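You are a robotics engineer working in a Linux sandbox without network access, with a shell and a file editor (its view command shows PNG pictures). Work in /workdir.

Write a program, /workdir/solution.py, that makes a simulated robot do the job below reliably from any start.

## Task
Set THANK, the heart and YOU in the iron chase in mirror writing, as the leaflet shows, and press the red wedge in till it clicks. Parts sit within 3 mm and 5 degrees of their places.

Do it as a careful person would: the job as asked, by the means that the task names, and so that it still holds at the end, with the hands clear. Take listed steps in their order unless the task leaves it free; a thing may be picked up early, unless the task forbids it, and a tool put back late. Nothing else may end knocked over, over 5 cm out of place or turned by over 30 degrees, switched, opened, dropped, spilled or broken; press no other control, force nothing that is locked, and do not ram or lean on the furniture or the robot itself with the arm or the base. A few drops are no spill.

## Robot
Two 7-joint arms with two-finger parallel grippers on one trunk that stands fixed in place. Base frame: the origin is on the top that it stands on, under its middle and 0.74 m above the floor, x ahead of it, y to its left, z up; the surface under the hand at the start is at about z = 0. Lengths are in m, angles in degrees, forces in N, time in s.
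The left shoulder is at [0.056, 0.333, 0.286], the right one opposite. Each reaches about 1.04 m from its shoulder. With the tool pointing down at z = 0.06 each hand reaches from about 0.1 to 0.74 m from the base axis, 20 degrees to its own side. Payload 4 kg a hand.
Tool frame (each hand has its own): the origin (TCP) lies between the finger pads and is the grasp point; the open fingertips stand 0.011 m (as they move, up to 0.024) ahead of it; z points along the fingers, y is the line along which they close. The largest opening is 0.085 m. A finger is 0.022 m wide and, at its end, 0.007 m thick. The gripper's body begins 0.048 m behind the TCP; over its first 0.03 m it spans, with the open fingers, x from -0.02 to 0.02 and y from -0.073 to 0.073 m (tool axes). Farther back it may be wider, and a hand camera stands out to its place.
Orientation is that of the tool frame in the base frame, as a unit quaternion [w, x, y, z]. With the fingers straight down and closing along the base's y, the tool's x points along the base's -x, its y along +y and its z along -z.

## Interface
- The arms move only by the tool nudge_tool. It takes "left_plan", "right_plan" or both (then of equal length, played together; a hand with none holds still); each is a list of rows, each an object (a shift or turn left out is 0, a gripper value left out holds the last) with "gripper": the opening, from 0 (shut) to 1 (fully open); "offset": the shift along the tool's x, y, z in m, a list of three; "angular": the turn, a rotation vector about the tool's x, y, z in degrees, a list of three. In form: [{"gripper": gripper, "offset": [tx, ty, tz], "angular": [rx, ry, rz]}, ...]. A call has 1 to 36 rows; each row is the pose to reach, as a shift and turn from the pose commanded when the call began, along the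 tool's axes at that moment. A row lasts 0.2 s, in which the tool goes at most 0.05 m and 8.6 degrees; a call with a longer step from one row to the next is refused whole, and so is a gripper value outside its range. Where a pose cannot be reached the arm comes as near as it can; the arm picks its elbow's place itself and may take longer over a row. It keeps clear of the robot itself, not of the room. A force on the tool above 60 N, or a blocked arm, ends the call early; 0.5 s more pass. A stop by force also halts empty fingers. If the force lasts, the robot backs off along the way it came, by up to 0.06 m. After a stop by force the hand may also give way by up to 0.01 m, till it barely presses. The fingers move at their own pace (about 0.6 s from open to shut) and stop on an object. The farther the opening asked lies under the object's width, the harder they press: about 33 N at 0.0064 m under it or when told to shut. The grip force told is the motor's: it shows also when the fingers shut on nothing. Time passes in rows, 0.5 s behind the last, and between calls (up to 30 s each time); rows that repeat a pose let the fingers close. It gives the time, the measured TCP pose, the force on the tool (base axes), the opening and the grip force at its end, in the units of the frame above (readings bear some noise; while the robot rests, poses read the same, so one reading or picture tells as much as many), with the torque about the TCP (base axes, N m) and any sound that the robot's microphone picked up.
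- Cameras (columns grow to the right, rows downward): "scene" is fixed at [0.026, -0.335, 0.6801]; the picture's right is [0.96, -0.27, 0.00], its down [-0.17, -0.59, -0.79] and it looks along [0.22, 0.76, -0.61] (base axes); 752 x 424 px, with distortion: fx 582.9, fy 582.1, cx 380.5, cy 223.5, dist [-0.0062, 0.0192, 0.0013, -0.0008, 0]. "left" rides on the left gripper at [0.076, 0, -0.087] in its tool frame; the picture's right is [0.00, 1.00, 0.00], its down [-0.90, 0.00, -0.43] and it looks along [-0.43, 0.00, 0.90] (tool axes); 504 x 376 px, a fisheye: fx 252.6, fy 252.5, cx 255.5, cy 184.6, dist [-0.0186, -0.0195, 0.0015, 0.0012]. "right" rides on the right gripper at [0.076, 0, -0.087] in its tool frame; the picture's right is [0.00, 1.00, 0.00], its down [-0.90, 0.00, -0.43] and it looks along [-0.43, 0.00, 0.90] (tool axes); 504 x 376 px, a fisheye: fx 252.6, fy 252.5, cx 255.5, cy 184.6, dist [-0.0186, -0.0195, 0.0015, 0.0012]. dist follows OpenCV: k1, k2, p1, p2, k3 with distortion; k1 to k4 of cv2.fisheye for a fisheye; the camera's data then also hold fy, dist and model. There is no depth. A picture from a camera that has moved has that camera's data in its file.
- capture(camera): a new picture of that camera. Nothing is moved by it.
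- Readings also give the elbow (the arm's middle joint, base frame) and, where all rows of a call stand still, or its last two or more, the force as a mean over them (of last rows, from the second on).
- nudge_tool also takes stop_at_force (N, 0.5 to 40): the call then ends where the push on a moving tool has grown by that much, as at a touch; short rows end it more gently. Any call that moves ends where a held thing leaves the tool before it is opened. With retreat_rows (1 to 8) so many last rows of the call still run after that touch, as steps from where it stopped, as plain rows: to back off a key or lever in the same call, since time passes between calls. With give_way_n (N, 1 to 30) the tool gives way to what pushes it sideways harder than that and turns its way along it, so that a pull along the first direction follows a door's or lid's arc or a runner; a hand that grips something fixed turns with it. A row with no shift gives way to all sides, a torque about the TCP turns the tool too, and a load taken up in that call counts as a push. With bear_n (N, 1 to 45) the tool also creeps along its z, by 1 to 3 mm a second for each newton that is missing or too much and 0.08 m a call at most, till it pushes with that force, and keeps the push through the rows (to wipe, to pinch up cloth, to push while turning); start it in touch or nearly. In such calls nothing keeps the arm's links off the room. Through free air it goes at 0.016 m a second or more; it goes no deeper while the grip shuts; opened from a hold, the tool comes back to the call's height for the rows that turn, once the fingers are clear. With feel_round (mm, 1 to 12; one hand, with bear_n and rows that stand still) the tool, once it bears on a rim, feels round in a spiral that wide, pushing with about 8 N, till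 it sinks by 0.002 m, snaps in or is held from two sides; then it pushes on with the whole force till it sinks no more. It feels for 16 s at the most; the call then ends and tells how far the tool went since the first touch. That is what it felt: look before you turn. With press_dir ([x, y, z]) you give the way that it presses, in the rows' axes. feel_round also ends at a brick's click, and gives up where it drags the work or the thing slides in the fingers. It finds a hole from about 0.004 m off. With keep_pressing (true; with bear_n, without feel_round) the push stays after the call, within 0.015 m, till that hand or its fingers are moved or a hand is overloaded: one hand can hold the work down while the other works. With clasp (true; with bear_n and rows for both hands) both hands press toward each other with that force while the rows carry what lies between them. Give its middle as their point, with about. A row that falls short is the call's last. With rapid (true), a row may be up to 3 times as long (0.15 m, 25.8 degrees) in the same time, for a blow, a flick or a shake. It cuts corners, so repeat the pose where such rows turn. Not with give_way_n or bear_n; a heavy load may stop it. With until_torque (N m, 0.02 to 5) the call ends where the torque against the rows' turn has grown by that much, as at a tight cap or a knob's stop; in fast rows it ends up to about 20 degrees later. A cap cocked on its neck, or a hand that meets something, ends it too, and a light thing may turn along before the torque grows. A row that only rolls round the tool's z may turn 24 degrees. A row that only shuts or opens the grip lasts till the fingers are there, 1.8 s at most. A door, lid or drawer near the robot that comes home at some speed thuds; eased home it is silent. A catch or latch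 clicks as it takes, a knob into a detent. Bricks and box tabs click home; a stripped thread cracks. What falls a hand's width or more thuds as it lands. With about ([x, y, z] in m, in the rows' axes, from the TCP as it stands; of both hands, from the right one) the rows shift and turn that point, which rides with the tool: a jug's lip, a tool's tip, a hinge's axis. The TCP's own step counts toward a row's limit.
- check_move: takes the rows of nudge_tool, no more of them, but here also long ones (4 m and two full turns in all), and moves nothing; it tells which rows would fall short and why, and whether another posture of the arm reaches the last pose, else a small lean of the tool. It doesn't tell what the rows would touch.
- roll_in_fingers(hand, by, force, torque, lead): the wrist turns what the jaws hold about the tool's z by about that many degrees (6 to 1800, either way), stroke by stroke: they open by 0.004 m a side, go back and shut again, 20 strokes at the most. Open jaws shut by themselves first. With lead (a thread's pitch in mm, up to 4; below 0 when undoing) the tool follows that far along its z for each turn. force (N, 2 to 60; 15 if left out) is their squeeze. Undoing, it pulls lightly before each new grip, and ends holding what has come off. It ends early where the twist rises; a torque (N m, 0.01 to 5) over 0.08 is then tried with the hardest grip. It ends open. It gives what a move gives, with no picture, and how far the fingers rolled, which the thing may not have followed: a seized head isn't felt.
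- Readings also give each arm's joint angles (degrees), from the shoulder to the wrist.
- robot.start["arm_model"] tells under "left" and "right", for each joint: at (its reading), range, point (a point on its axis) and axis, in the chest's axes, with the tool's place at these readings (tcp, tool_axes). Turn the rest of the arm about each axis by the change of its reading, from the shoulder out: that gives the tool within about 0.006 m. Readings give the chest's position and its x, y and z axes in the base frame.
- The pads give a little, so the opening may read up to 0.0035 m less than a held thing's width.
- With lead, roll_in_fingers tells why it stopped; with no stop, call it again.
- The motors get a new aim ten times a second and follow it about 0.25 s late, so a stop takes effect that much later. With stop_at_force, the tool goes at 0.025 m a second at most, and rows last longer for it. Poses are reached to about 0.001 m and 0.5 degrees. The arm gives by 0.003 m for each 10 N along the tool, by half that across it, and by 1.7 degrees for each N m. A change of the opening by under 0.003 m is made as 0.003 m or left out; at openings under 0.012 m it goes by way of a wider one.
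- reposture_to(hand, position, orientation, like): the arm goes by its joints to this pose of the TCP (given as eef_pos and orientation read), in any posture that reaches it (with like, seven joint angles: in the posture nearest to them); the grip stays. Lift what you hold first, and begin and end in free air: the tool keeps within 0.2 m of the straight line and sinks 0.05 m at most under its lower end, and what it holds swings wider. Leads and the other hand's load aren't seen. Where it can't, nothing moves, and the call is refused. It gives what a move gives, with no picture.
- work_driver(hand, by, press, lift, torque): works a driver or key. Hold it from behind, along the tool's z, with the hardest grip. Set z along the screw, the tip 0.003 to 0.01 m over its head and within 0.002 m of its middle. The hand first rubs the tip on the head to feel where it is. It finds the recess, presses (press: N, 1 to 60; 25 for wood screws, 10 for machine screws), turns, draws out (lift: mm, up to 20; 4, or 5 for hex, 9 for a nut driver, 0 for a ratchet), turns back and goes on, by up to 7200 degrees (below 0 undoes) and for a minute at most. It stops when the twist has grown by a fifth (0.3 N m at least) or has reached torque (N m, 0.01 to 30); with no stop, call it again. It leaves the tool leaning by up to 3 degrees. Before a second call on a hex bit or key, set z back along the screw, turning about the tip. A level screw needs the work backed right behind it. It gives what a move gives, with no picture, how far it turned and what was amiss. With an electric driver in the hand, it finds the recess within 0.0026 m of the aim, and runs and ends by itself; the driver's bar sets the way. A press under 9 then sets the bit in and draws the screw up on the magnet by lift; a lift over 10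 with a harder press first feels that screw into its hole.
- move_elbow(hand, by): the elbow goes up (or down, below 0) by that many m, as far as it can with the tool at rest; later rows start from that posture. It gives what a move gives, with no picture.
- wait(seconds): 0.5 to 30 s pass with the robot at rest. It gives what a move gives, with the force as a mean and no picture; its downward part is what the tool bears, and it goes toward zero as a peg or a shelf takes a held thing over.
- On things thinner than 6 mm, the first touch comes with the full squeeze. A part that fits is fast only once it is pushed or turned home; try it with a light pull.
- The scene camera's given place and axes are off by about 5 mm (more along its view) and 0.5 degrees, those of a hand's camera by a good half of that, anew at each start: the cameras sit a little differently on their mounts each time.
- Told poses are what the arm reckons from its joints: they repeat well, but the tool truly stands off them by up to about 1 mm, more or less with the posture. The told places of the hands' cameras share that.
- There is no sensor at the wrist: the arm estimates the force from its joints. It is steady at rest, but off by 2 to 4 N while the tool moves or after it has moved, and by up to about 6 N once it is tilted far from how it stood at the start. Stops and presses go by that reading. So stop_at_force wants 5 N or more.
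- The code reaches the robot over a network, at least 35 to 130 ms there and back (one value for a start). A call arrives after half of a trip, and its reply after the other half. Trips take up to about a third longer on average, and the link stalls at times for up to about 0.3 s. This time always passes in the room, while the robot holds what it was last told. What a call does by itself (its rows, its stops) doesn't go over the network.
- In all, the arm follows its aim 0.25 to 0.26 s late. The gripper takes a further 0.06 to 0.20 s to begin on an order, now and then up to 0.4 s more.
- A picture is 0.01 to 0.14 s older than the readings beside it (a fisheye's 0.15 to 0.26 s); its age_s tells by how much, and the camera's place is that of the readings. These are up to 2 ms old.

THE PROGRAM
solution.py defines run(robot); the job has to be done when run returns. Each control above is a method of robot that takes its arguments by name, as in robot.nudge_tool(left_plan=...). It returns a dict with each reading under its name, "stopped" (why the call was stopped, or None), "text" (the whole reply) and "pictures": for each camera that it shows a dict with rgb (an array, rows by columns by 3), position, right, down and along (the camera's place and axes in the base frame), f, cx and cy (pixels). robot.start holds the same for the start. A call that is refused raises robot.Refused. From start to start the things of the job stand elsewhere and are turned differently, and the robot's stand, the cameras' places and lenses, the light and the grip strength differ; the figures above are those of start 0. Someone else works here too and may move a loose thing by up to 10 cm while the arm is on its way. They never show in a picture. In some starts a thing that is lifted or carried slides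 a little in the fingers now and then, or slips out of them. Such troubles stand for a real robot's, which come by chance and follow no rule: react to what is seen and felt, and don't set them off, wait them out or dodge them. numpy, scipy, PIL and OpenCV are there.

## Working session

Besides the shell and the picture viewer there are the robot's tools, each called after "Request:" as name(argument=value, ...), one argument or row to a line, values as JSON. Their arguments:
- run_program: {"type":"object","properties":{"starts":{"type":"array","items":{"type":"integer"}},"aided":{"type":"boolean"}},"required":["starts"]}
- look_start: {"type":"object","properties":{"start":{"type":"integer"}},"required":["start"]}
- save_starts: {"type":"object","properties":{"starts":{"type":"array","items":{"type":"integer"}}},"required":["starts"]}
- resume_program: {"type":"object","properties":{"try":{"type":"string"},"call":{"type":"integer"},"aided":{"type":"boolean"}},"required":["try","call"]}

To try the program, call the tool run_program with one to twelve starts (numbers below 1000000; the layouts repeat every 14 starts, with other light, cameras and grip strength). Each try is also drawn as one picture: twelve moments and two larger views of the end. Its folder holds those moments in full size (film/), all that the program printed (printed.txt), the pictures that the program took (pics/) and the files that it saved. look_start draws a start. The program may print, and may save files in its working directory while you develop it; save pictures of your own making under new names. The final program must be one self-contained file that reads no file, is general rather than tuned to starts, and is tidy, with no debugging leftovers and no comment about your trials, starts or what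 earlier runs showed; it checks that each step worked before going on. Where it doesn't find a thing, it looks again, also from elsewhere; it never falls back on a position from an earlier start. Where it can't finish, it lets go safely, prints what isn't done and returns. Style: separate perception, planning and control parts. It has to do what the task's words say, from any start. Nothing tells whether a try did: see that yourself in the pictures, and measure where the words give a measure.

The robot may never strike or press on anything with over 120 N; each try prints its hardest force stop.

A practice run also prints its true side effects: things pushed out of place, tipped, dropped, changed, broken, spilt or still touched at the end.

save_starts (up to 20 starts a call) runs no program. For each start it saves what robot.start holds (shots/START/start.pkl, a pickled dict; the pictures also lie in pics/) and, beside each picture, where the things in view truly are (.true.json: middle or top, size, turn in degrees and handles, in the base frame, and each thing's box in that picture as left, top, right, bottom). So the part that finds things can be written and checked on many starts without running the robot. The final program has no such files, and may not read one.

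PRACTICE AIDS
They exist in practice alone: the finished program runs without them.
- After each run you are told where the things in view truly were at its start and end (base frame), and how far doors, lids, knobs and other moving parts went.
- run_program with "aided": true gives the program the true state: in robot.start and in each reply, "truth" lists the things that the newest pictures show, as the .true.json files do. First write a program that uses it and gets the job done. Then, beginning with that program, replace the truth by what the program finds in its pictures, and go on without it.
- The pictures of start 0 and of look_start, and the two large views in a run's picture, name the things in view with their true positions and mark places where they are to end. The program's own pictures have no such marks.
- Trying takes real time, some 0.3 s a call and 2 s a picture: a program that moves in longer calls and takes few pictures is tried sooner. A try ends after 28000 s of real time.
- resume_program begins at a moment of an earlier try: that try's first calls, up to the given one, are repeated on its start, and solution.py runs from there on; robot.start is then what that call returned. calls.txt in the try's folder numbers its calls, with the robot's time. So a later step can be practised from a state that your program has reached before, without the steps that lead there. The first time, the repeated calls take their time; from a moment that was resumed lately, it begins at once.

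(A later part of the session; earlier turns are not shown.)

```bash
cd /workdir; for d in runs/028_*; do f=$(ls $d/pics/*.png | tail -1); echo "$d last $(basename $f) ctime $(stat -c '%z' $f | cut -c12-19) birth $(stat -c '%w' $f | cut -c12-19) dirbirth $(stat -c '%w' $d | cut -c12-19) printed $(stat -c '%z' $d/printed.txt | cut -c12-19) picsdir $(stat -c '%y' $d/pics | cut -c12-19)"; done; for f in runs/028_start111/pics/*.png; do echo -n "$(basename $f | cut -c1-3)@$(stat -c '%z' $f | cut -c12-16) "; done
```

```text
runs/028_start102 last 357_left.png ctime 08:02:50 birth 08:02:50 dirbirth 07:25:20 printed 07:25:21 picsdir 08:02:50
runs/028_start103 last 328_left.png ctime 08:02:19 birth 08:02:19 dirbirth 07:25:19 printed 07:42:15 picsdir 08:02:19
runs/028_start104 last 311_left.png ctime 08:03:03 birth 08:03:03 dirbirth 07:27:32 printed 08:02:42 picsdir 08:03:03
runs/028_start105 last 264_right.png ctime 08:03:57 birth 08:03:57 dirbirth 07:27:49 printed 07:27:50 picsdir 08:03:57
runs/028_start106 last 287_left.png ctime 08:02:50 birth 08:02:50 dirbirth 07:26:17 printed 07:26:18 picsdir 08:02:50
runs/028_start107 last 331_right.png ctime 08:03:03 birth 08:03:03 dirbirth 07:25:21 printed 07:25:22 picsdir 08:03:03
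runs/028_start108 last 317_left.png ctime 08:02:42 birth 08:02:42 dirbirth 07:27:50 printed 07:41:30 picsdir 08:02:42
runs/028_start109 last 345_left.png ctime 08:02:44 birth 08:02:44 dirbirth 07:25:14 printed 07:25:15 picsdir 08:02:44
runs/028_start110 last 310_right.png ctime 08:03:58 birth 08:03:58 dirbirth 07:26:30 printed 07:26:30 picsdir 08:03:58
runs/028_start111 last 442_right.png ctime 08:59:02 birth 08:59:02 dirbirth 07:26:24 printed 08:59:07 picsdir 08:59:02
runs/028_start112 last 319_left.png ctime 08:15:35 birth 08:15:35 dirbirth 07:26:33 printed 07:26:34 picsdir 08:15:36
runs/028_start113 last 262_right.png ctime 08:03:33 birth 08:03:33 dirbirth 07:27:47 printed 07:27:48 picsdir 08:03:33
000@07:26 000@07:26 000@07:26 010@07:27 013@07:27 017@07:28 021@07:28 024@07:28 028@07:28 034@07:29 037@07:29 042@07:30 046@07:30 049@07:30 053@07:31 059@07:38 069@07:39 080@07:39 085@07:40 094@07:41 104@07:41 109@07:42 118@07:42 128@07:43 136@07:44 146@07:45 152@07:45 159@07:46 168@07:47 178@07:47 182@07:48 191@07:49 201@07:49 209@07:50 219@07:51 227@07:53 236@07:53 242@07:54 248@07:54 256@07:55 266@07:56 273@07:57 282@07:58 289@07:59 296@07:59 304@08:00 314@08:01 320@08:02 331@08:46 337@08:47 344@08:47 352@08:48 361@08:49 366@08:50 374@08:51 383@08:52 387@08:52 390@08:52 393@08:52 397@08:53 406@08:54 414@08:55 418@08:55 436@08:58 439@08:58 442@08:59 
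```

```bash
cd /workdir; cat > memlog.sh <<'EOF'
#!/bin/bash
# samples the memory in use while a batch runs
while true; do echo "$(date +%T) avail $(free -m | awk '/Mem:/{print $7}') rss $(ps -eo rss,comm --sort=-rss | awk '/python/ && $1>40000{printf "%d ", $1/1024}')"; sleep 30; done
EOF
chmod +x memlog.sh; nohup setsid ./memlog.sh > v/mem.log 2>&1 & echo $! > v/memlog.pid; sleep 1; cat v/mem.log
```

```text
nohup: failed to run command 'setsid': No such file or directory
```

Request:
run_program(
  starts=[114,115,116,117,118,119],
)

```text
start 114: the program ran to its end; ended at 607 s after 428 calls; force stops 0; side effects: none; picture: runs/029_start114/film.png
truly, at the start (base frame, m): letter t block middle [0.245, 0.01, 0.021], turned 158.0 degrees; letter h block middle [0.273, 0.08, 0.021], turned 77.0 degrees; letter a block middle [0.314, 0.3, 0.021], turned -137.0 degrees; letter n block middle [0.209, 0.539, 0.021], turned 10.0 degrees; letter k block middle [0.166, 0.571, 0.021], turned -96.0 degrees; heart block middle [0.329, 0.372, 0.021], turned -153.0 degrees; letter y block middle [0.199, 0.255, 0.021], turned 81.0 degrees; letter o block middle [0.135, 0.474, 0.01], turned -158.0 degrees; letter u block middle [0.31, 0.002, 0.021], turned 135.0 degrees; locking wedge middle [0.196, 0.193, 0.019], turned -143.0 degrees; letter s block middle [0.326, 0.115, 0.021], turned -87.0 degrees; crystal middle [0.753, 0.631, 0.18], turned -126.0 degrees; letter e block middle [0.261, 0.555, 0.021], turned -2.0 degrees; pebble middle [0.722, 0.781, 0.199], turned -150.0 degrees; crystal middle [0.757, 0.442, 0.167], turned -157.0 degrees; wood type leaflet middle [0.5, 0.3, 0.133], turned -90.0 degrees
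truly, at the end (base frame, m): letter t block middle [0.256, 0.202, 0.026], turned -90.0 degrees; letter h block middle [0.256, 0.222, 0.026], turned 90.0 degrees; letter a block middle [0.256, 0.245, 0.026], turned -90.0 degrees; letter n block middle [0.256, 0.267, 0.026], turned -90.0 degrees; letter k block middle [0.256, 0.289, 0.026], turned -90.0 degrees; heart block middle [0.257, 0.312, 0.026], turned -90.0 degrees; letter y block middle [0.256, 0.336, 0.026], turned -90.0 degrees; letter o block middle [0.256, 0.358, 0.026], turned 90.0 degrees; letter u block middle [0.256, 0.378, 0.026], turned -90.0 degrees; locking wedge middle [0.256, 0.398, 0.024], turned -90.0 degrees; yellow rainbow t-shirt middle [0.294, -0.249, 0.033], its own corners (two of the hem, then the upper outer ends) [[0.228, -0.252, 0.002], [0.284, -0.254, 0.001], [0.322, -0.347, 0.001], [0.237, -0.171, 0.006]], the middle of its top edge [0.377, -0.255, 0.002], 20% lying open; letter e block middle [0.261, 0.555, 0.021], turned -2.0 degrees; iron chase middle [0.256, 0.3, 0.017], turned -90.0 degrees; wood type project board middle [0.276, 0.3, 0.005], turned -90.0 degrees
The grasp of T missed.
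The line is set and the wedge has clicked in.

start 115: the program ran to its end; ended at 871 s after 523 calls; force stops 0; side effects: none; picture: runs/029_start115/film.png
truly, at the start (base frame, m): letter t block middle [0.217, 0.077, 0.021], turned -33.0 degrees; letter h block middle [0.127, 0.147, 0.014], turned -106.0 degrees; letter a block middle [0.264, 0.089, 0.021], turned -134.0 degrees; letter n block middle [0.284, 0.483, 0.021], turned -132.0 degrees; letter k block middle [0.382, 0.59, 0.021], turned 65.0 degrees; heart block middle [0.342, 0.388, 0.021], turned 89.0 degrees; letter y block middle [0.309, 0.339, 0.021], turned -2.0 degrees; letter o block middle [0.222, 0.585, 0.021], turned 3.0 degrees; letter u block middle [0.391, 0.018, 0.021], turned 142.0 degrees; locking wedge middle [0.19, 0.256, 0.019], turned 22.0 degrees; letter s block middle [0.326, 0.115, 0.021], turned -87.0 degrees; letter e block middle [0.261, 0.555, 0.021], turned -2.0 degrees; wood type leaflet middle [0.504, 0.294, 0.133], turned -90.0 degrees; crystal middle [0.756, 0.556, 0.17], turned -65.0 degrees; crystal middle [0.754, 0.631, 0.18], turned -126.0 degrees; yellow rainbow t-shirt middle [0.294, -0.249, 0.033], its own corners (two of the hem, then the upper outer ends) [[0.228, -0.252, 0.002], [0.284, -0.254, 0.001], [0.322, -0.347, 0.001], [0.236, -0.171, 0.006]], the middle of its top edge [0.377, -0.255, 0.002], 20% lying open
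truly, at the end (base frame, m): letter t block middle [0.256, 0.202, 0.026], turned -90.0 degrees; letter h block middle [0.256, 0.222, 0.026], turned -90.0 degrees; letter a block middle [0.256, 0.244, 0.026], turned -90.0 degrees; letter n block middle [0.256, 0.267, 0.026], turned -90.0 degrees; letter k block middle [0.256, 0.288, 0.026], turned -90.0 degrees; heart block middle [0.256, 0.312, 0.026], turned -90.0 degrees; letter y block middle [0.256, 0.336, 0.026], turned -90.0 degrees; letter o block middle [0.256, 0.357, 0.026], turned 90.0 degrees; letter u block middle [0.256, 0.378, 0.026], turned -90.0 degrees; locking wedge middle [0.256, 0.398, 0.024], turned -90.0 degrees; yellow rainbow t-shirt middle [0.294, -0.249, 0.033], its own corners (two of the hem, then the upper outer ends) [[0.228, -0.252, 0.002], [0.284, -0.254, 0.001], [0.322, -0.347, 0.001], [0.236, -0.171, 0.006]], the middle of its top edge [0.377, -0.255, 0.002], 20% lying open; letter e block middle [0.261, 0.555, 0.021], turned -2.0 degrees; iron chase middle [0.256, 0.299, 0.017], turned -90.0 degrees; wood type project board middle [0.276, 0.3, 0.005], turned -90.0 degrees
The line is set and the wedge has clicked in.

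start 116: the program ran to its end; ended at 697 s after 461 calls; force stops 0; side effects: none; picture: runs/029_start116/film.png
truly, at the start (base frame, m): letter t block middle [0.219, 0.056, 0.021], turned -63.0 degrees; letter h block middle [0.262, -0.042, 0.011], turned 90.0 degrees; letter a block middle [0.313, 0.19, 0.021], turned -61.0 degrees; letter n block middle [0.145, 0.571, 0.017], turned -131.0 degrees; letter k block middle [0.299, 0.597, 0.021], turned -1.0 degrees; heart block middle [0.324, 0.421, 0.021], turned 174.0 degrees; letter y block middle [0.173, 0.282, 0.021], turned -63.0 degrees; letter o block middle [0.179, 0.521, 0.021], turned 101.0 degrees; letter u block middle [0.348, -0.005, 0.021], turned 149.0 degrees; locking wedge middle [0.261, 0.14, 0.019], turned -83.0 degrees; crystal middle [0.753, 0.631, 0.18], turned -126.0 degrees; crystal middle [0.756, 0.556, 0.17], turned -65.0 degrees; wood type leaflet middle [0.5, 0.3, 0.133], turned -90.0 degrees; letter s block middle [0.326, 0.115, 0.021], turned -87.0 degrees; letter e block middle [0.261, 0.555, 0.021], turned -2.0 degrees; pebble middle [0.722, 0.781, 0.199], turned -150.0 degrees
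truly, at the end (base frame, m): letter t block middle [0.256, 0.202, 0.026], turned -90.0 degrees; letter h block middle [0.256, 0.222, 0.026], turned 90.0 degrees; letter a block middle [0.256, 0.244, 0.026], turned -90.0 degrees; letter n block middle [0.256, 0.267, 0.026], turned -90.0 degrees; letter k block middle [0.256, 0.288, 0.026], turned -90.0 degrees; heart block middle [0.256, 0.312, 0.026], turned -90.0 degrees; letter y block middle [0.255, 0.337, 0.026], turned -90.0 degrees; letter o block middle [0.256, 0.358, 0.026], turned 90.0 degrees; letter u block middle [0.256, 0.378, 0.026], turned -90.0 degrees; locking wedge middle [0.256, 0.398, 0.024], turned -90.0 degrees; yellow rainbow t-shirt middle [0.294, -0.249, 0.033], its own corners (two of the hem, then the upper outer ends) [[0.228, -0.252, 0.002], [0.284, -0.254, 0.001], [0.322, -0.347, 0.001], [0.237, -0.171, 0.006]], the middle of its top edge [0.377, -0.255, 0.002], 20% lying open; letter e block middle [0.261, 0.555, 0.021], turned -2.0 degrees; iron chase middle [0.256, 0.3, 0.017], turned -90.0 degrees; wood type project board middle [0.276, 0.3, 0.005], turned -90.0 degrees
Going on after a mishap: U slipped out of the fingers.
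The line is set and the wedge has clicked in.

start 117: the program ran to its end; ended at 698 s after 481 calls; force stops 0; side effects: none; picture: runs/029_start117/film.png
truly, at the start (base frame, m): letter t block middle [0.117, 0.052, 0.012], turned -13.0 degrees; letter h block middle [0.278, 0.071, 0.021], turned 47.0 degrees; letter a block middle [0.368, 0.016, 0.021], turned 15.0 degrees; letter n block middle [0.273, 0.46, 0.021], turned 34.0 degrees; letter k block middle [0.198, 0.595, 0.021], turned 149.0 degrees; heart block middle [0.326, 0.485, 0.021], turned -87.0 degrees; letter y block middle [0.163, 0.323, 0.021], turned 164.0 degrees; letter o block middle [0.171, 0.478, 0.021], turned 24.0 degrees; letter u block middle [0.13, 0.197, 0.01], turned 102.0 degrees; locking wedge middle [0.171, 0.239, 0.019], turned -109.0 degrees; letter s block middle [0.326, 0.115, 0.021], turned -87.0 degrees; wood type leaflet middle [0.5, 0.3, 0.133], turned -90.0 degrees; crystal middle [0.756, 0.556, 0.17], turned -65.0 degrees; crystal middle [0.757, 0.441, 0.167], turned -157.0 degrees; letter e block middle [0.261, 0.555, 0.021], turned -2.0 degrees; crystal middle [0.754, 0.631, 0.18], turned -126.0 degrees
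truly, at the end (base frame, m): letter t block middle [0.257, 0.202, 0.026], turned -90.0 degrees; letter h block middle [0.256, 0.222, 0.026], turned 90.0 degrees; letter a block middle [0.256, 0.244, 0.026], turned -90.0 degrees; letter n block middle [0.256, 0.267, 0.026], turned -90.0 degrees; letter k block middle [0.256, 0.288, 0.026], turned -90.0 degrees; heart block middle [0.256, 0.312, 0.026], turned -90.0 degrees; letter y block middle [0.256, 0.336, 0.026], turned -90.0 degrees; letter o block middle [0.256, 0.358, 0.026], turned -90.0 degrees; letter u block middle [0.256, 0.378, 0.026], turned -90.0 degrees; locking wedge middle [0.256, 0.398, 0.024], turned -90.0 degrees; yellow rainbow t-shirt middle [0.294, -0.249, 0.033], its own corners (two of the hem, then the upper outer ends) [[0.228, -0.252, 0.002], [0.284, -0.254, 0.001], [0.322, -0.347, 0.001], [0.236, -0.171, 0.006]], the middle of its top edge [0.377, -0.255, 0.002], 20% lying open; letter e block middle [0.261, 0.555, 0.021], turned -2.0 degrees; iron chase middle [0.256, 0.3, 0.017], turned -90.0 degrees; wood type project board middle [0.276, 0.3, 0.005], turned -90.0 degrees
The line is set and the wedge has clicked in.

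start 118: the program ran to its end; ended at 760 s after 488 calls; force stops 0; side effects: none; picture: runs/029_start118/film.png
truly, at the start (base frame, m): letter t block middle [0.18, -0.043, 0.012], turned 58.0 degrees; letter h block middle [0.21, 0.142, 0.021], turned -98.0 degrees; letter a block middle [0.2, 0.249, 0.021], turned -159.0 degrees; letter n block middle [0.163, 0.448, 0.021], turned 167.0 degrees; letter k block middle [0.135, 0.382, 0.011], turned 38.0 degrees; heart block middle [0.349, 0.416, 0.021], turned -65.0 degrees; letter y block middle [0.242, 0.458, 0.021], turned 41.0 degrees; letter o block middle [0.328, 0.6, 0.021], turned -102.0 degrees; letter u block middle [0.163, 0.156, 0.021], turned 138.0 degrees; locking wedge middle [0.388, 0.0, 0.019], turned -139.0 degrees; letter s block middle [0.326, 0.115, 0.021], turned -87.0 degrees; crystal middle [0.754, 0.631, 0.18], turned -126.0 degrees; pebble middle [0.722, 0.781, 0.199], turned -150.0 degrees; pebble middle [0.722, 0.78, 0.182], turned 140.0 degrees; crystal middle [0.756, 0.556, 0.17], turned -65.0 degrees; pebble middle [0.722, 0.78, 0.166], turned 70.0 degrees
truly, at the end (base frame, m): letter t block middle [0.256, 0.203, 0.026], turned -90.0 degrees; letter h block middle [0.256, 0.223, 0.026], turned 90.0 degrees; letter a block middle [0.256, 0.245, 0.026], turned -90.0 degrees; letter n block middle [0.256, 0.268, 0.026], turned 90.0 degrees; letter k block middle [0.256, 0.289, 0.026], turned -90.0 degrees; heart block middle [0.256, 0.313, 0.026], turned -90.0 degrees; letter y block middle [0.256, 0.337, 0.026], turned -90.0 degrees; letter o block middle [0.256, 0.358, 0.026], turned 90.0 degrees; letter u block middle [0.256, 0.379, 0.026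], turned -90.0 degrees; locking wedge middle [0.256, 0.398, 0.024], turned -90.0 degrees; yellow rainbow t-shirt middle [0.294, -0.249, 0.033], its own corners (two of the hem, then the upper outer ends) [[0.228, -0.252, 0.002], [0.284, -0.254, 0.001], [0.322, -0.347, 0.001], [0.236, -0.171, 0.006]], the middle of its top edge [0.377, -0.255, 0.002], 20% lying open; letter e block middle [0.261, 0.555, 0.021], turned -2.0 degrees; iron chase middle [0.256, 0.3, 0.017], turned -90.0 degrees; wood type project board middle [0.276, 0.3, 0.005], turned -90.0 degrees
Going on after a mishap: wedge slipped out of the fingers.
The line is set and the wedge has clicked in.

start 119: the program ran to its end; ended at 863 s after 538 calls; force stops 0; side effects: none; picture: runs/029_start119/film.png
truly, at the start (base frame, m): letter t block middle [0.242, -0.056, 0.021], turned 24.0 degrees; letter h block middle [0.141, 0.173, 0.016], turned 105.0 degrees; letter a block middle [0.129, 0.058, 0.014], turned -81.0 degrees; letter n block middle [0.211, 0.535, 0.011], turned 120.0 degrees; letter k block middle [0.143, 0.232, 0.012], turned -11.0 degrees; heart block middle [0.334, 0.248, 0.021], turned -132.0 degrees; letter y block middle [0.134, 0.298, 0.011], turned -118.0 degrees; letter o block middle [0.201, 0.389, 0.021], turned 136.0 degrees; letter u block middle [0.241, 0.022, 0.021], turned -71.0 degrees; locking wedge middle [0.131, 0.097, 0.009], turned 11.0 degrees; letter s block middle [0.326, 0.015, 0.021], turned -87.0 degrees; wood type leaflet middle [0.5, 0.2, 0.133], turned -90.0 degrees; pebble middle [0.722, 0.681, 0.199], turned -150.0 degrees; pebble middle [0.722, 0.68, 0.182], turned 140.0 degrees; pebble jar lid middle [0.75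, 0.69, 0.265], turned -90.0 degrees; pebble middle [0.722, 0.68, 0.166], turned 70.0 degrees
truly, at the end (base frame, m): letter t block middle [0.256, 0.102, 0.026], turned -90.0 degrees; letter h block middle [0.256, 0.122, 0.026], turned -90.0 degrees; letter a block middle [0.256, 0.144, 0.026], turned -90.0 degrees; letter n block middle [0.256, 0.167, 0.026], turned 90.0 degrees; letter k block middle [0.256, 0.188, 0.026], turned -90.0 degrees; heart block middle [0.256, 0.212, 0.026], turned -90.0 degrees; letter y block middle [0.256, 0.236, 0.026], turned -90.0 degrees; letter o block middle [0.256, 0.258, 0.026], turned 91.0 degrees; letter u block middle [0.255, 0.279, 0.026], turned -90.0 degrees; locking wedge middle [0.256, 0.298, 0.024], turned -90.0 degrees; yellow rainbow t-shirt middle [0.294, -0.349, 0.033], its own corners (two of the hem, then the upper outer ends) [[0.228, -0.352, 0.002], [0.284, -0.354, 0.001], [0.322, -0.447, 0.001], [0.236, -0.271, 0.006]], the middle of its top edge [0.377, -0.355, 0.002], 20% lying open; letter e block middle [0.261, 0.455, 0.021], turned -2.0 degrees; letter s block middle [0.326, 0.015, 0.021], turned -87.0 degrees
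The line is set and the wedge has clicked in.
```

```bash
cd /workdir; nohup ./memlog.sh > v/mem.log 2>&1 & echo $! > /workdir/v/memlog.pid; sleep 2; cat /workdir/v/mem.log
```

```text
10:18:21 avail 3656 rss 
```

Request:
run_program(
  starts=[120,121,122,123,124,125],
)

```text
start 120: the program ran to its end; ended at 757 s after 454 calls; force stops 0; side effects: none; picture: runs/030_start120/film.png
truly, at the start (base frame, m): letter t block middle [0.239, -0.103, 0.021], turned -97.0 degrees; letter h block middle [0.13, 0.123, 0.011], turned 176.0 degrees; letter a block middle [0.14, 0.008, 0.016], turned 43.0 degrees; letter n block middle [0.374, 0.467, 0.021], turned -57.0 degrees; letter k block middle [0.183, 0.361, 0.021], turned 5.0 degrees; heart block middle [0.33, 0.299, 0.021], turned -50.0 degrees; letter y block middle [0.324, 0.425, 0.021], turned 33.0 degrees; letter o block middle [0.245, 0.398, 0.021], turned -75.0 degrees; letter u block middle [0.289, -0.03, 0.021], turned -119.0 degrees; locking wedge middle [0.173, 0.295, 0.019], turned 128.0 degrees; pebble middle [0.722, 0.681, 0.199], turned -150.0 degrees; pebble middle [0.722, 0.68, 0.182], turned 140.0 degrees; pebble middle [0.722, 0.68, 0.166], turned 70.0 degrees; crystal middle [0.754, 0.531, 0.18], turned -126.0 degrees; pebble middle [0.751, 0.659, 0.198], turned 50.0 degrees; pebble middle [0.749, 0.66, 0.183], turned -20.0 degrees
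truly, at the end (base frame, m): letter t block middle [0.256, 0.102, 0.026], turned -90.0 degrees; letter h block middle [0.256, 0.122, 0.026], turned -90.0 degrees; letter a block middle [0.256, 0.144, 0.026], turned -90.0 degrees; letter n block middle [0.256, 0.167, 0.026], turned 90.0 degrees; letter k block middle [0.256, 0.188, 0.026], turned -90.0 degrees; heart block middle [0.256, 0.212, 0.026], turned -90.0 degrees; letter y block middle [0.256, 0.236, 0.026], turned -90.0 degrees; letter o block middle [0.255, 0.258, 0.026], turned -90.0 degrees; letter u block middle [0.255, 0.278, 0.026], turned -90.0 degrees; locking wedge middle [0.256, 0.298, 0.024], turned 90.0 degrees; yellow rainbow t-shirt middle [0.294, -0.349, 0.033], its own corners (two of the hem, then the upper outer ends) [[0.228, -0.352, 0.002], [0.284, -0.354, 0.001], [0.322, -0.447, 0.001], [0.236, -0.271, 0.006]], the middle of its top edge [0.377, -0.355, 0.002], 20% lying open; letter e block middle [0.261, 0.455, 0.021], turned -2.0 degrees; letter s block middle [0.326, 0.015, 0.021], turned -87.0 degrees
The line is set and the wedge has clicked in.

start 121: the program ran to its end; ended at 566 s after 395 calls; force stops 0; side effects: none; picture: runs/030_start121/film.png
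truly, at the start (base frame, m): letter t block middle [0.127, 0.008, 0.012], turned 170.0 degrees; letter h block middle [0.13, 0.348, 0.011], turned -11.0 degrees; letter a block middle [0.324, 0.074, 0.021], turned -103.0 degrees; letter n block middle [0.2, 0.337, 0.021], turned -177.0 degrees; letter k block middle [0.2, 0.148, 0.021], turned -12.0 degrees; heart block middle [0.351, 0.167, 0.021], turned -71.0 degrees; letter y block middle [0.28, 0.454, 0.021], turned -144.0 degrees; letter o block middle [0.185, 0.428, 0.021], turned 99.0 degrees; letter u block middle [0.296, 0.016, 0.021], turned -72.0 degrees; locking wedge middle [0.392, 0.012, 0.019], turned -128.0 degrees; letter s block middle [0.326, 0.115, 0.021], turned -87.0 degrees; letter e block middle [0.261, 0.555, 0.021], turned -2.0 degrees; crystal middle [0.754, 0.631, 0.18], turned -126.0 degrees; pebble middle [0.722, 0.781, 0.199], turned -150.0 degrees; pebble middle [0.722, 0.78, 0.182], turned 140.0 degrees; crystal middle [0.756, 0.556, 0.17], turned -65.0 degrees
truly, at the end (base frame, m): letter t block middle [0.256, 0.202, 0.026], turned -90.0 degrees; letter h block middle [0.256, 0.222, 0.026], turned -90.0 degrees; letter a block middle [0.256, 0.244, 0.026], turned -90.0 degrees; letter n block middle [0.256, 0.267, 0.026], turned -90.0 degrees; letter k block middle [0.256, 0.288, 0.026], turned -90.0 degrees; heart block middle [0.256, 0.312, 0.026], turned -90.0 degrees; letter y block middle [0.256, 0.336, 0.026], turned -90.0 degrees; letter o block middle [0.256, 0.357, 0.026], turned 90.0 degrees; letter u block middle [0.256, 0.378, 0.026], turned -90.0 degrees; locking wedge middle [0.256, 0.398, 0.024], turned -90.0 degrees; yellow rainbow t-shirt middle [0.294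, -0.249, 0.033], its own corners (two of the hem, then the upper outer ends) [[0.228, -0.252, 0.002], [0.284, -0.254, 0.001], [0.322, -0.347, 0.001], [0.236, -0.171, 0.006]], the middle of its top edge [0.377, -0.255, 0.002], 20% lying open; letter e block middle [0.261, 0.555, 0.021], turned -2.0 degrees; iron chase middle [0.256, 0.3, 0.017], turned -90.0 degrees; wood type project board middle [0.276, 0.3, 0.005], turned -90.0 degrees
Going on after a mishap: heart slipped out of the fingers.
The line is set and the wedge has clicked in.

start 122: the program ran to its end; ended at 782 s after 490 calls; force stops 0; side effects: none; picture: runs/030_start122/film.png
truly, at the start (base frame, m): letter t block middle [0.202, 0.071, 0.021], turned 148.0 degrees; letter h block middle [0.302, 0.071, 0.021], turned -5.0 degrees; letter a block middle [0.201, 0.146, 0.021], turned -155.0 degrees; letter n block middle [0.169, 0.35, 0.021], turned 18.0 degrees; letter k block middle [0.161, 0.294, 0.021], turned -99.0 degrees; heart block middle [0.355, 0.475, 0.021], turned 142.0 degrees; letter y block middle [0.39, 0.619, 0.018], turned -150.0 degrees; letter o block middle [0.236, 0.483, 0.021], turned -161.0 degrees; letter u block middle [0.295, -0.035, 0.01], turned -56.0 degrees; locking wedge middle [0.332, 0.004, 0.019], turned 164.0 degrees; wood type leaflet middle [0.5, 0.3, 0.133], turned -90.0 degrees; crystal middle [0.756, 0.556, 0.17], turned -65.0 degrees; crystal middle [0.757, 0.441, 0.167], turned -157.0 degrees; crystal middle [0.754, 0.631, 0.18], turned -126.0 degrees; letter s block middle [0.326, 0.115, 0.021], turned -87.0 degrees; letter e block middle [0.261, 0.555, 0.021], turned -2.0 degrees
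truly, at the end (base frame, m): letter t block middle [0.256, 0.202, 0.026], turned -90.0 degrees; letter h block middle [0.256, 0.222, 0.026], turned 90.0 degrees; letter a block middle [0.256, 0.244, 0.026], turned -90.0 degrees; letter n block middle [0.256, 0.267, 0.026], turned 90.0 degrees; letter k block middle [0.257, 0.288, 0.026], turned -90.0 degrees; heart block middle [0.257, 0.312, 0.026], turned -90.0 degrees; letter y block middle [0.257, 0.336, 0.026], turned -90.0 degrees; letter o block middle [0.257, 0.358, 0.026], turned 90.0 degrees; letter u block middle [0.257, 0.378, 0.026], turned -90.0 degrees; locking wedge middle [0.256, 0.398, 0.024], turned -90.0 degrees; yellow rainbow t-shirt middle [0.294, -0.249, 0.033], its own corners (two of the hem, then the upper outer ends) [[0.228, -0.252, 0.002], [0.284, -0.254, 0.001], [0.322, -0.347, 0.001], [0.236, -0.171, 0.006]], the middle of its top edge [0.377, -0.255, 0.002], 20% lying open; letter e block middle [0.261, 0.555, 0.021], turned -2.0 degrees; iron chase middle [0.256, 0.3, 0.017], turned -90.0 degrees; wood type project board middle [0.276, 0.3, 0.005], turned -90.0 degrees
Going on after a mishap: Y slipped out of the fingers.
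The line is set and the wedge has clicked in.

start 123: the program ran to its end; ended at 632 s after 412 calls; force stops 0; side effects: none; picture: runs/030_start123/film.png
truly, at the start (base frame, m): letter t block middle [0.255, 0.005, 0.021], turned -36.0 degrees; letter h block middle [0.395, 0.009, 0.021], turned 137.0 degrees; letter a block middle [0.144, 0.184, 0.016], turned -92.0 degrees; letter n block middle [0.348, 0.623, 0.016], turned -177.0 degrees; letter k block middle [0.294, 0.604, 0.021], turned 108.0 degrees; heart block middle [0.326, 0.485, 0.021], turned -87.0 degrees; letter y block middle [0.181, 0.295, 0.021], turned 145.0 degrees; letter o block middle [0.183, 0.608, 0.021], turned -113.0 degrees; letter u block middle [0.35, -0.006, 0.021], turned -85.0 degrees; locking wedge middle [0.246, 0.116, 0.019], turned -160.0 degrees; letter s block middle [0.326, 0.115, 0.021], turned -87.0 degrees; wood type leaflet middle [0.5, 0.3, 0.133], turned -90.0 degrees; letter e block middle [0.261, 0.555, 0.021], turned -2.0 degrees; iron chase middle [0.256, 0.3, 0.017], turned -90.0 degrees; wood type project board middle [0.276, 0.3, 0.005], turned -90.0 degrees; yellow rainbow t-shirt middle [0.294, -0.249, 0.033], its own corners (two of the hem, then the upper outer ends) [[0.228, -0.252, 0.002], [0.284, -0.254, 0.001], [0.322, -0.347, 0.001], [0.236, -0.171, 0.006]], the middle of its top edge [0.377, -0.255, 0.002], 20% lying open
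truly, at the end (base frame, m): letter t block middle [0.255, 0.202, 0.026], turned -90.0 degrees; letter h block middle [0.256, 0.222, 0.026], turned -90.0 degrees; letter a block middle [0.255, 0.245, 0.026], turned -90.0 degrees; letter n block middle [0.255, 0.267, 0.026], turned -90.0 degrees; letter k block middle [0.255, 0.289, 0.026], turned -90.0 degrees; heart block middle [0.255, 0.312, 0.026], turned -90.0 degrees; letter y block middle [0.255, 0.336, 0.026], turned -90.0 degrees; letter o block middle [0.255, 0.358, 0.026], turned 90.0 degrees; letter u block middle [0.256, 0.379, 0.026], turned -90.0 degrees; locking wedge middle [0.256, 0.398, 0.024], turned -90.0 degrees; yellow rainbow t-shirt middle [0.294, -0.249, 0.033], its own corners (two of the hem, then the upper outer ends) [[0.228, -0.252, 0.002], [0.284, -0.254, 0.001], [0.322, -0.347, 0.001], [0.236, -0.171, 0.006]], the middle of its top edge [0.377, -0.255, 0.002], 20% lying open; letter e block middle [0.261, 0.555, 0.021], turned -2.0 degrees; iron chase middle [0.256, 0.3, 0.017], turned -90.0 degrees; wood type project board middle [0.276, 0.3, 0.005], turned -90.0 degrees
The line is set and the wedge has clicked in.

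start 124: the program ran to its end; ended at 687 s after 460 calls; force stops 0; side effects: none; picture: runs/030_start124/film.png
truly, at the start (base frame, m): letter t block middle [0.218, 0.012, 0.021], turned -25.0 degrees; letter h block middle [0.177, 0.275, 0.021], turned 25.0 degrees; letter a block middle [0.127, 0.083, 0.012], turned -146.0 degrees; letter n block middle [0.196, 0.399, 0.021], turned -134.0 degrees; letter k block middle [0.199, 0.217, 0.021], turned 152.0 degrees; heart block middle [0.37, 0.52, 0.021], turned 30.0 degrees; letter y block middle [0.312, 0.593, 0.021], turned 134.0 degrees; letter o block middle [0.175, 0.344, 0.021], turned 43.0 degrees; letter u block middle [0.214, 0.092, 0.021], turned -71.0 degrees; locking wedge middle [0.224, 0.154, 0.019], turned -114.0 degrees; letter s block middle [0.326, 0.115, 0.021], turned -87.0 degrees; letter e block middle [0.261, 0.555, 0.021], turned -2.0 degrees; yellow rainbow t-shirt middle [0.294, -0.249, 0.033], its own corners (two of the hem, then the upper outer ends) [[0.228, -0.252, 0.002], [0.284, -0.254, 0.001], [0.322, -0.347, 0.001], [0.237, -0.171, 0.006]], the middle of its top edge [0.377, -0.255, 0.002], 20% lying open; pebble middle [0.722, 0.781, 0.199], turned -150.0 degrees; pebble middle [0.722, 0.78, 0.182], turned 140.0 degrees; wood type leaflet middle [0.5, 0.3, 0.133], turned -90.0 degrees
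truly, at the end (base frame, m): letter t block middle [0.255, 0.202, 0.026], turned -90.0 degrees; letter h block middle [0.255, 0.222, 0.026], turned 90.0 degrees; letter a block middle [0.255, 0.244, 0.026], turned -90.0 degrees; letter n block middle [0.255, 0.267, 0.026], turned 90.0 degrees; letter k block middle [0.255, 0.289, 0.026], turned -90.0 degrees; heart block middle [0.255, 0.312, 0.026], turned -90.0 degrees; letter y block middle [0.255, 0.337, 0.026], turned -90.0 degrees; letter o block middle [0.255, 0.358, 0.026], turned 90.0 degrees; letter u block middle [0.255, 0.378, 0.026], turned -90.0 degrees; locking wedge middle [0.256, 0.398, 0.024], turned -90.0 degrees; yellow rainbow t-shirt middle [0.294, -0.249, 0.033], its own corners (two of the hem, then the upper outer ends) [[0.228, -0.252, 0.002], [0.284, -0.254, 0.001], [0.322, -0.347, 0.001], [0.237, -0.171, 0.006]], the middle of its top edge [0.377, -0.255, 0.002], 20% lying open; letter e block middle [0.261, 0.555, 0.021], turned -2.0 degrees; iron chase middle [0.256, 0.3, 0.017], turned -90.0 degrees; wood type project board middle [0.276, 0.3, 0.005], turned -90.0 degrees
The line is set and the wedge has clicked in.

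start 125: the program ran to its end; ended at 599 s after 390 calls; force stops 0; side effects: none; picture: runs/030_start125/film.png
truly, at the start (base frame, m): letter t block middle [0.16, 0.035, 0.021], turned 139.0 degrees; letter h block middle [0.228, 0.087, 0.021], turned 27.0 degrees; letter a block middle [0.319, -0.007, 0.021], turned -105.0 degrees; letter n block middle [0.18, 0.623, 0.017], turned -135.0 degrees; letter k block middle [0.174, 0.355, 0.021], turned -33.0 degrees; heart block middle [0.329, 0.436, 0.021], turned 150.0 degrees; letter y block middle [0.323, 0.598, 0.021], turned 159.0 degrees; letter o block middle [0.165, 0.411, 0.021], turned 71.0 degrees; letter u block middle [0.194, 0.266, 0.021], turned -106.0 degrees; locking wedge middle [0.189, 0.172, 0.019], turned 132.0 degrees; letter s block middle [0.326, 0.115, 0.021], turned -87.0 degrees; letter e block middle [0.261, 0.555, 0.021], turned -2.0 degrees; pebble middle [0.722, 0.781, 0.199], turned -150.0 degrees; crystal middle [0.754, 0.631, 0.18], turned -126.0 degrees; pebble middle [0.722, 0.78, 0.182], turned 140.0 degrees; wood type leaflet middle [0.5, 0.3, 0.133], turned -90.0 degrees
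truly, at the end (base frame, m): letter t block middle [0.256, 0.202, 0.026], turned -90.0 degrees; letter h block middle [0.256, 0.222, 0.026], turned 90.0 degrees; letter a block middle [0.256, 0.245, 0.026], turned -90.0 degrees; letter n block middle [0.256, 0.267, 0.026], turned 90.0 degrees; letter k block middle [0.257, 0.289, 0.026], turned -90.0 degrees; heart block middle [0.257, 0.312, 0.026], turned -90.0 degrees; letter y block middle [0.257, 0.336, 0.026], turned -90.0 degrees; letter o block middle [0.257, 0.359, 0.026], turned -90.0 degrees; letter u block middle [0.256, 0.379, 0.026], turned -90.0 degrees; locking wedge middle [0.256, 0.398, 0.024], turned 90.0 degrees; yellow rainbow t-shirt middle [0.294, -0.249, 0.033], its own corners (two of the hem, then the upper outer ends) [[0.228, -0.252, 0.002], [0.284, -0.254, 0.001], [0.322, -0.347, 0.001], [0.236, -0.171, 0.006]], the middle of its top edge [0.377, -0.255, 0.002], 20% lying open; letter e block middle [0.261, 0.555, 0.021], turned -2.0 degrees; iron chase middle [0.256, 0.3, 0.017], turned -90.0 degrees; wood type project board middle [0.276, 0.3, 0.005], turned -90.0 degrees
The line is set and the wedge has clicked in.
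```

```bash
cd /workdir; wc -l v/mem.log; awk 'NR%6==1' v/mem.log | head -40; ps aux | grep -c "[m]emlog"; cmp solution.py v/final_028.py && echo same
```

```text
104 v/mem.log
10:18:21 avail 3656 rss 
10:21:21 avail 3149 rss 119 119 119 119 119 119 
10:24:21 avail 2868 rss 210 210 199 184 119 119 
10:27:21 avail 2629 rss 224 217 210 210 210 210 
10:30:21 avail 2417 rss 260 251 248 248 248 248 
10:33:22 avail 2167 rss 299 297 292 291 287 279 
10:36:22 avail 1975 rss 335 326 322 321 319 306 
10:39:22 avail 1885 rss 354 342 338 338 328 324 
10:42:22 avail 1788 rss 372 367 354 343 342 336 
10:45:22 avail 1754 rss 374 371 366 361 345 342 
10:48:22 avail 1740 rss 379 371 366 365 345 343 
10:51:22 avail 1731 rss 379 376 371 366 345 343 
10:54:22 avail 1727 rss 379 377 371 366 345 343 
10:57:23 avail 2313 rss 377 371 371 367 
11:00:23 avail 2651 rss 377 371 371 
11:03:23 avail 2992 rss 371 361 
11:06:23 avail 3320 rss 361 
11:09:23 avail 3681 rss 
1
same
```

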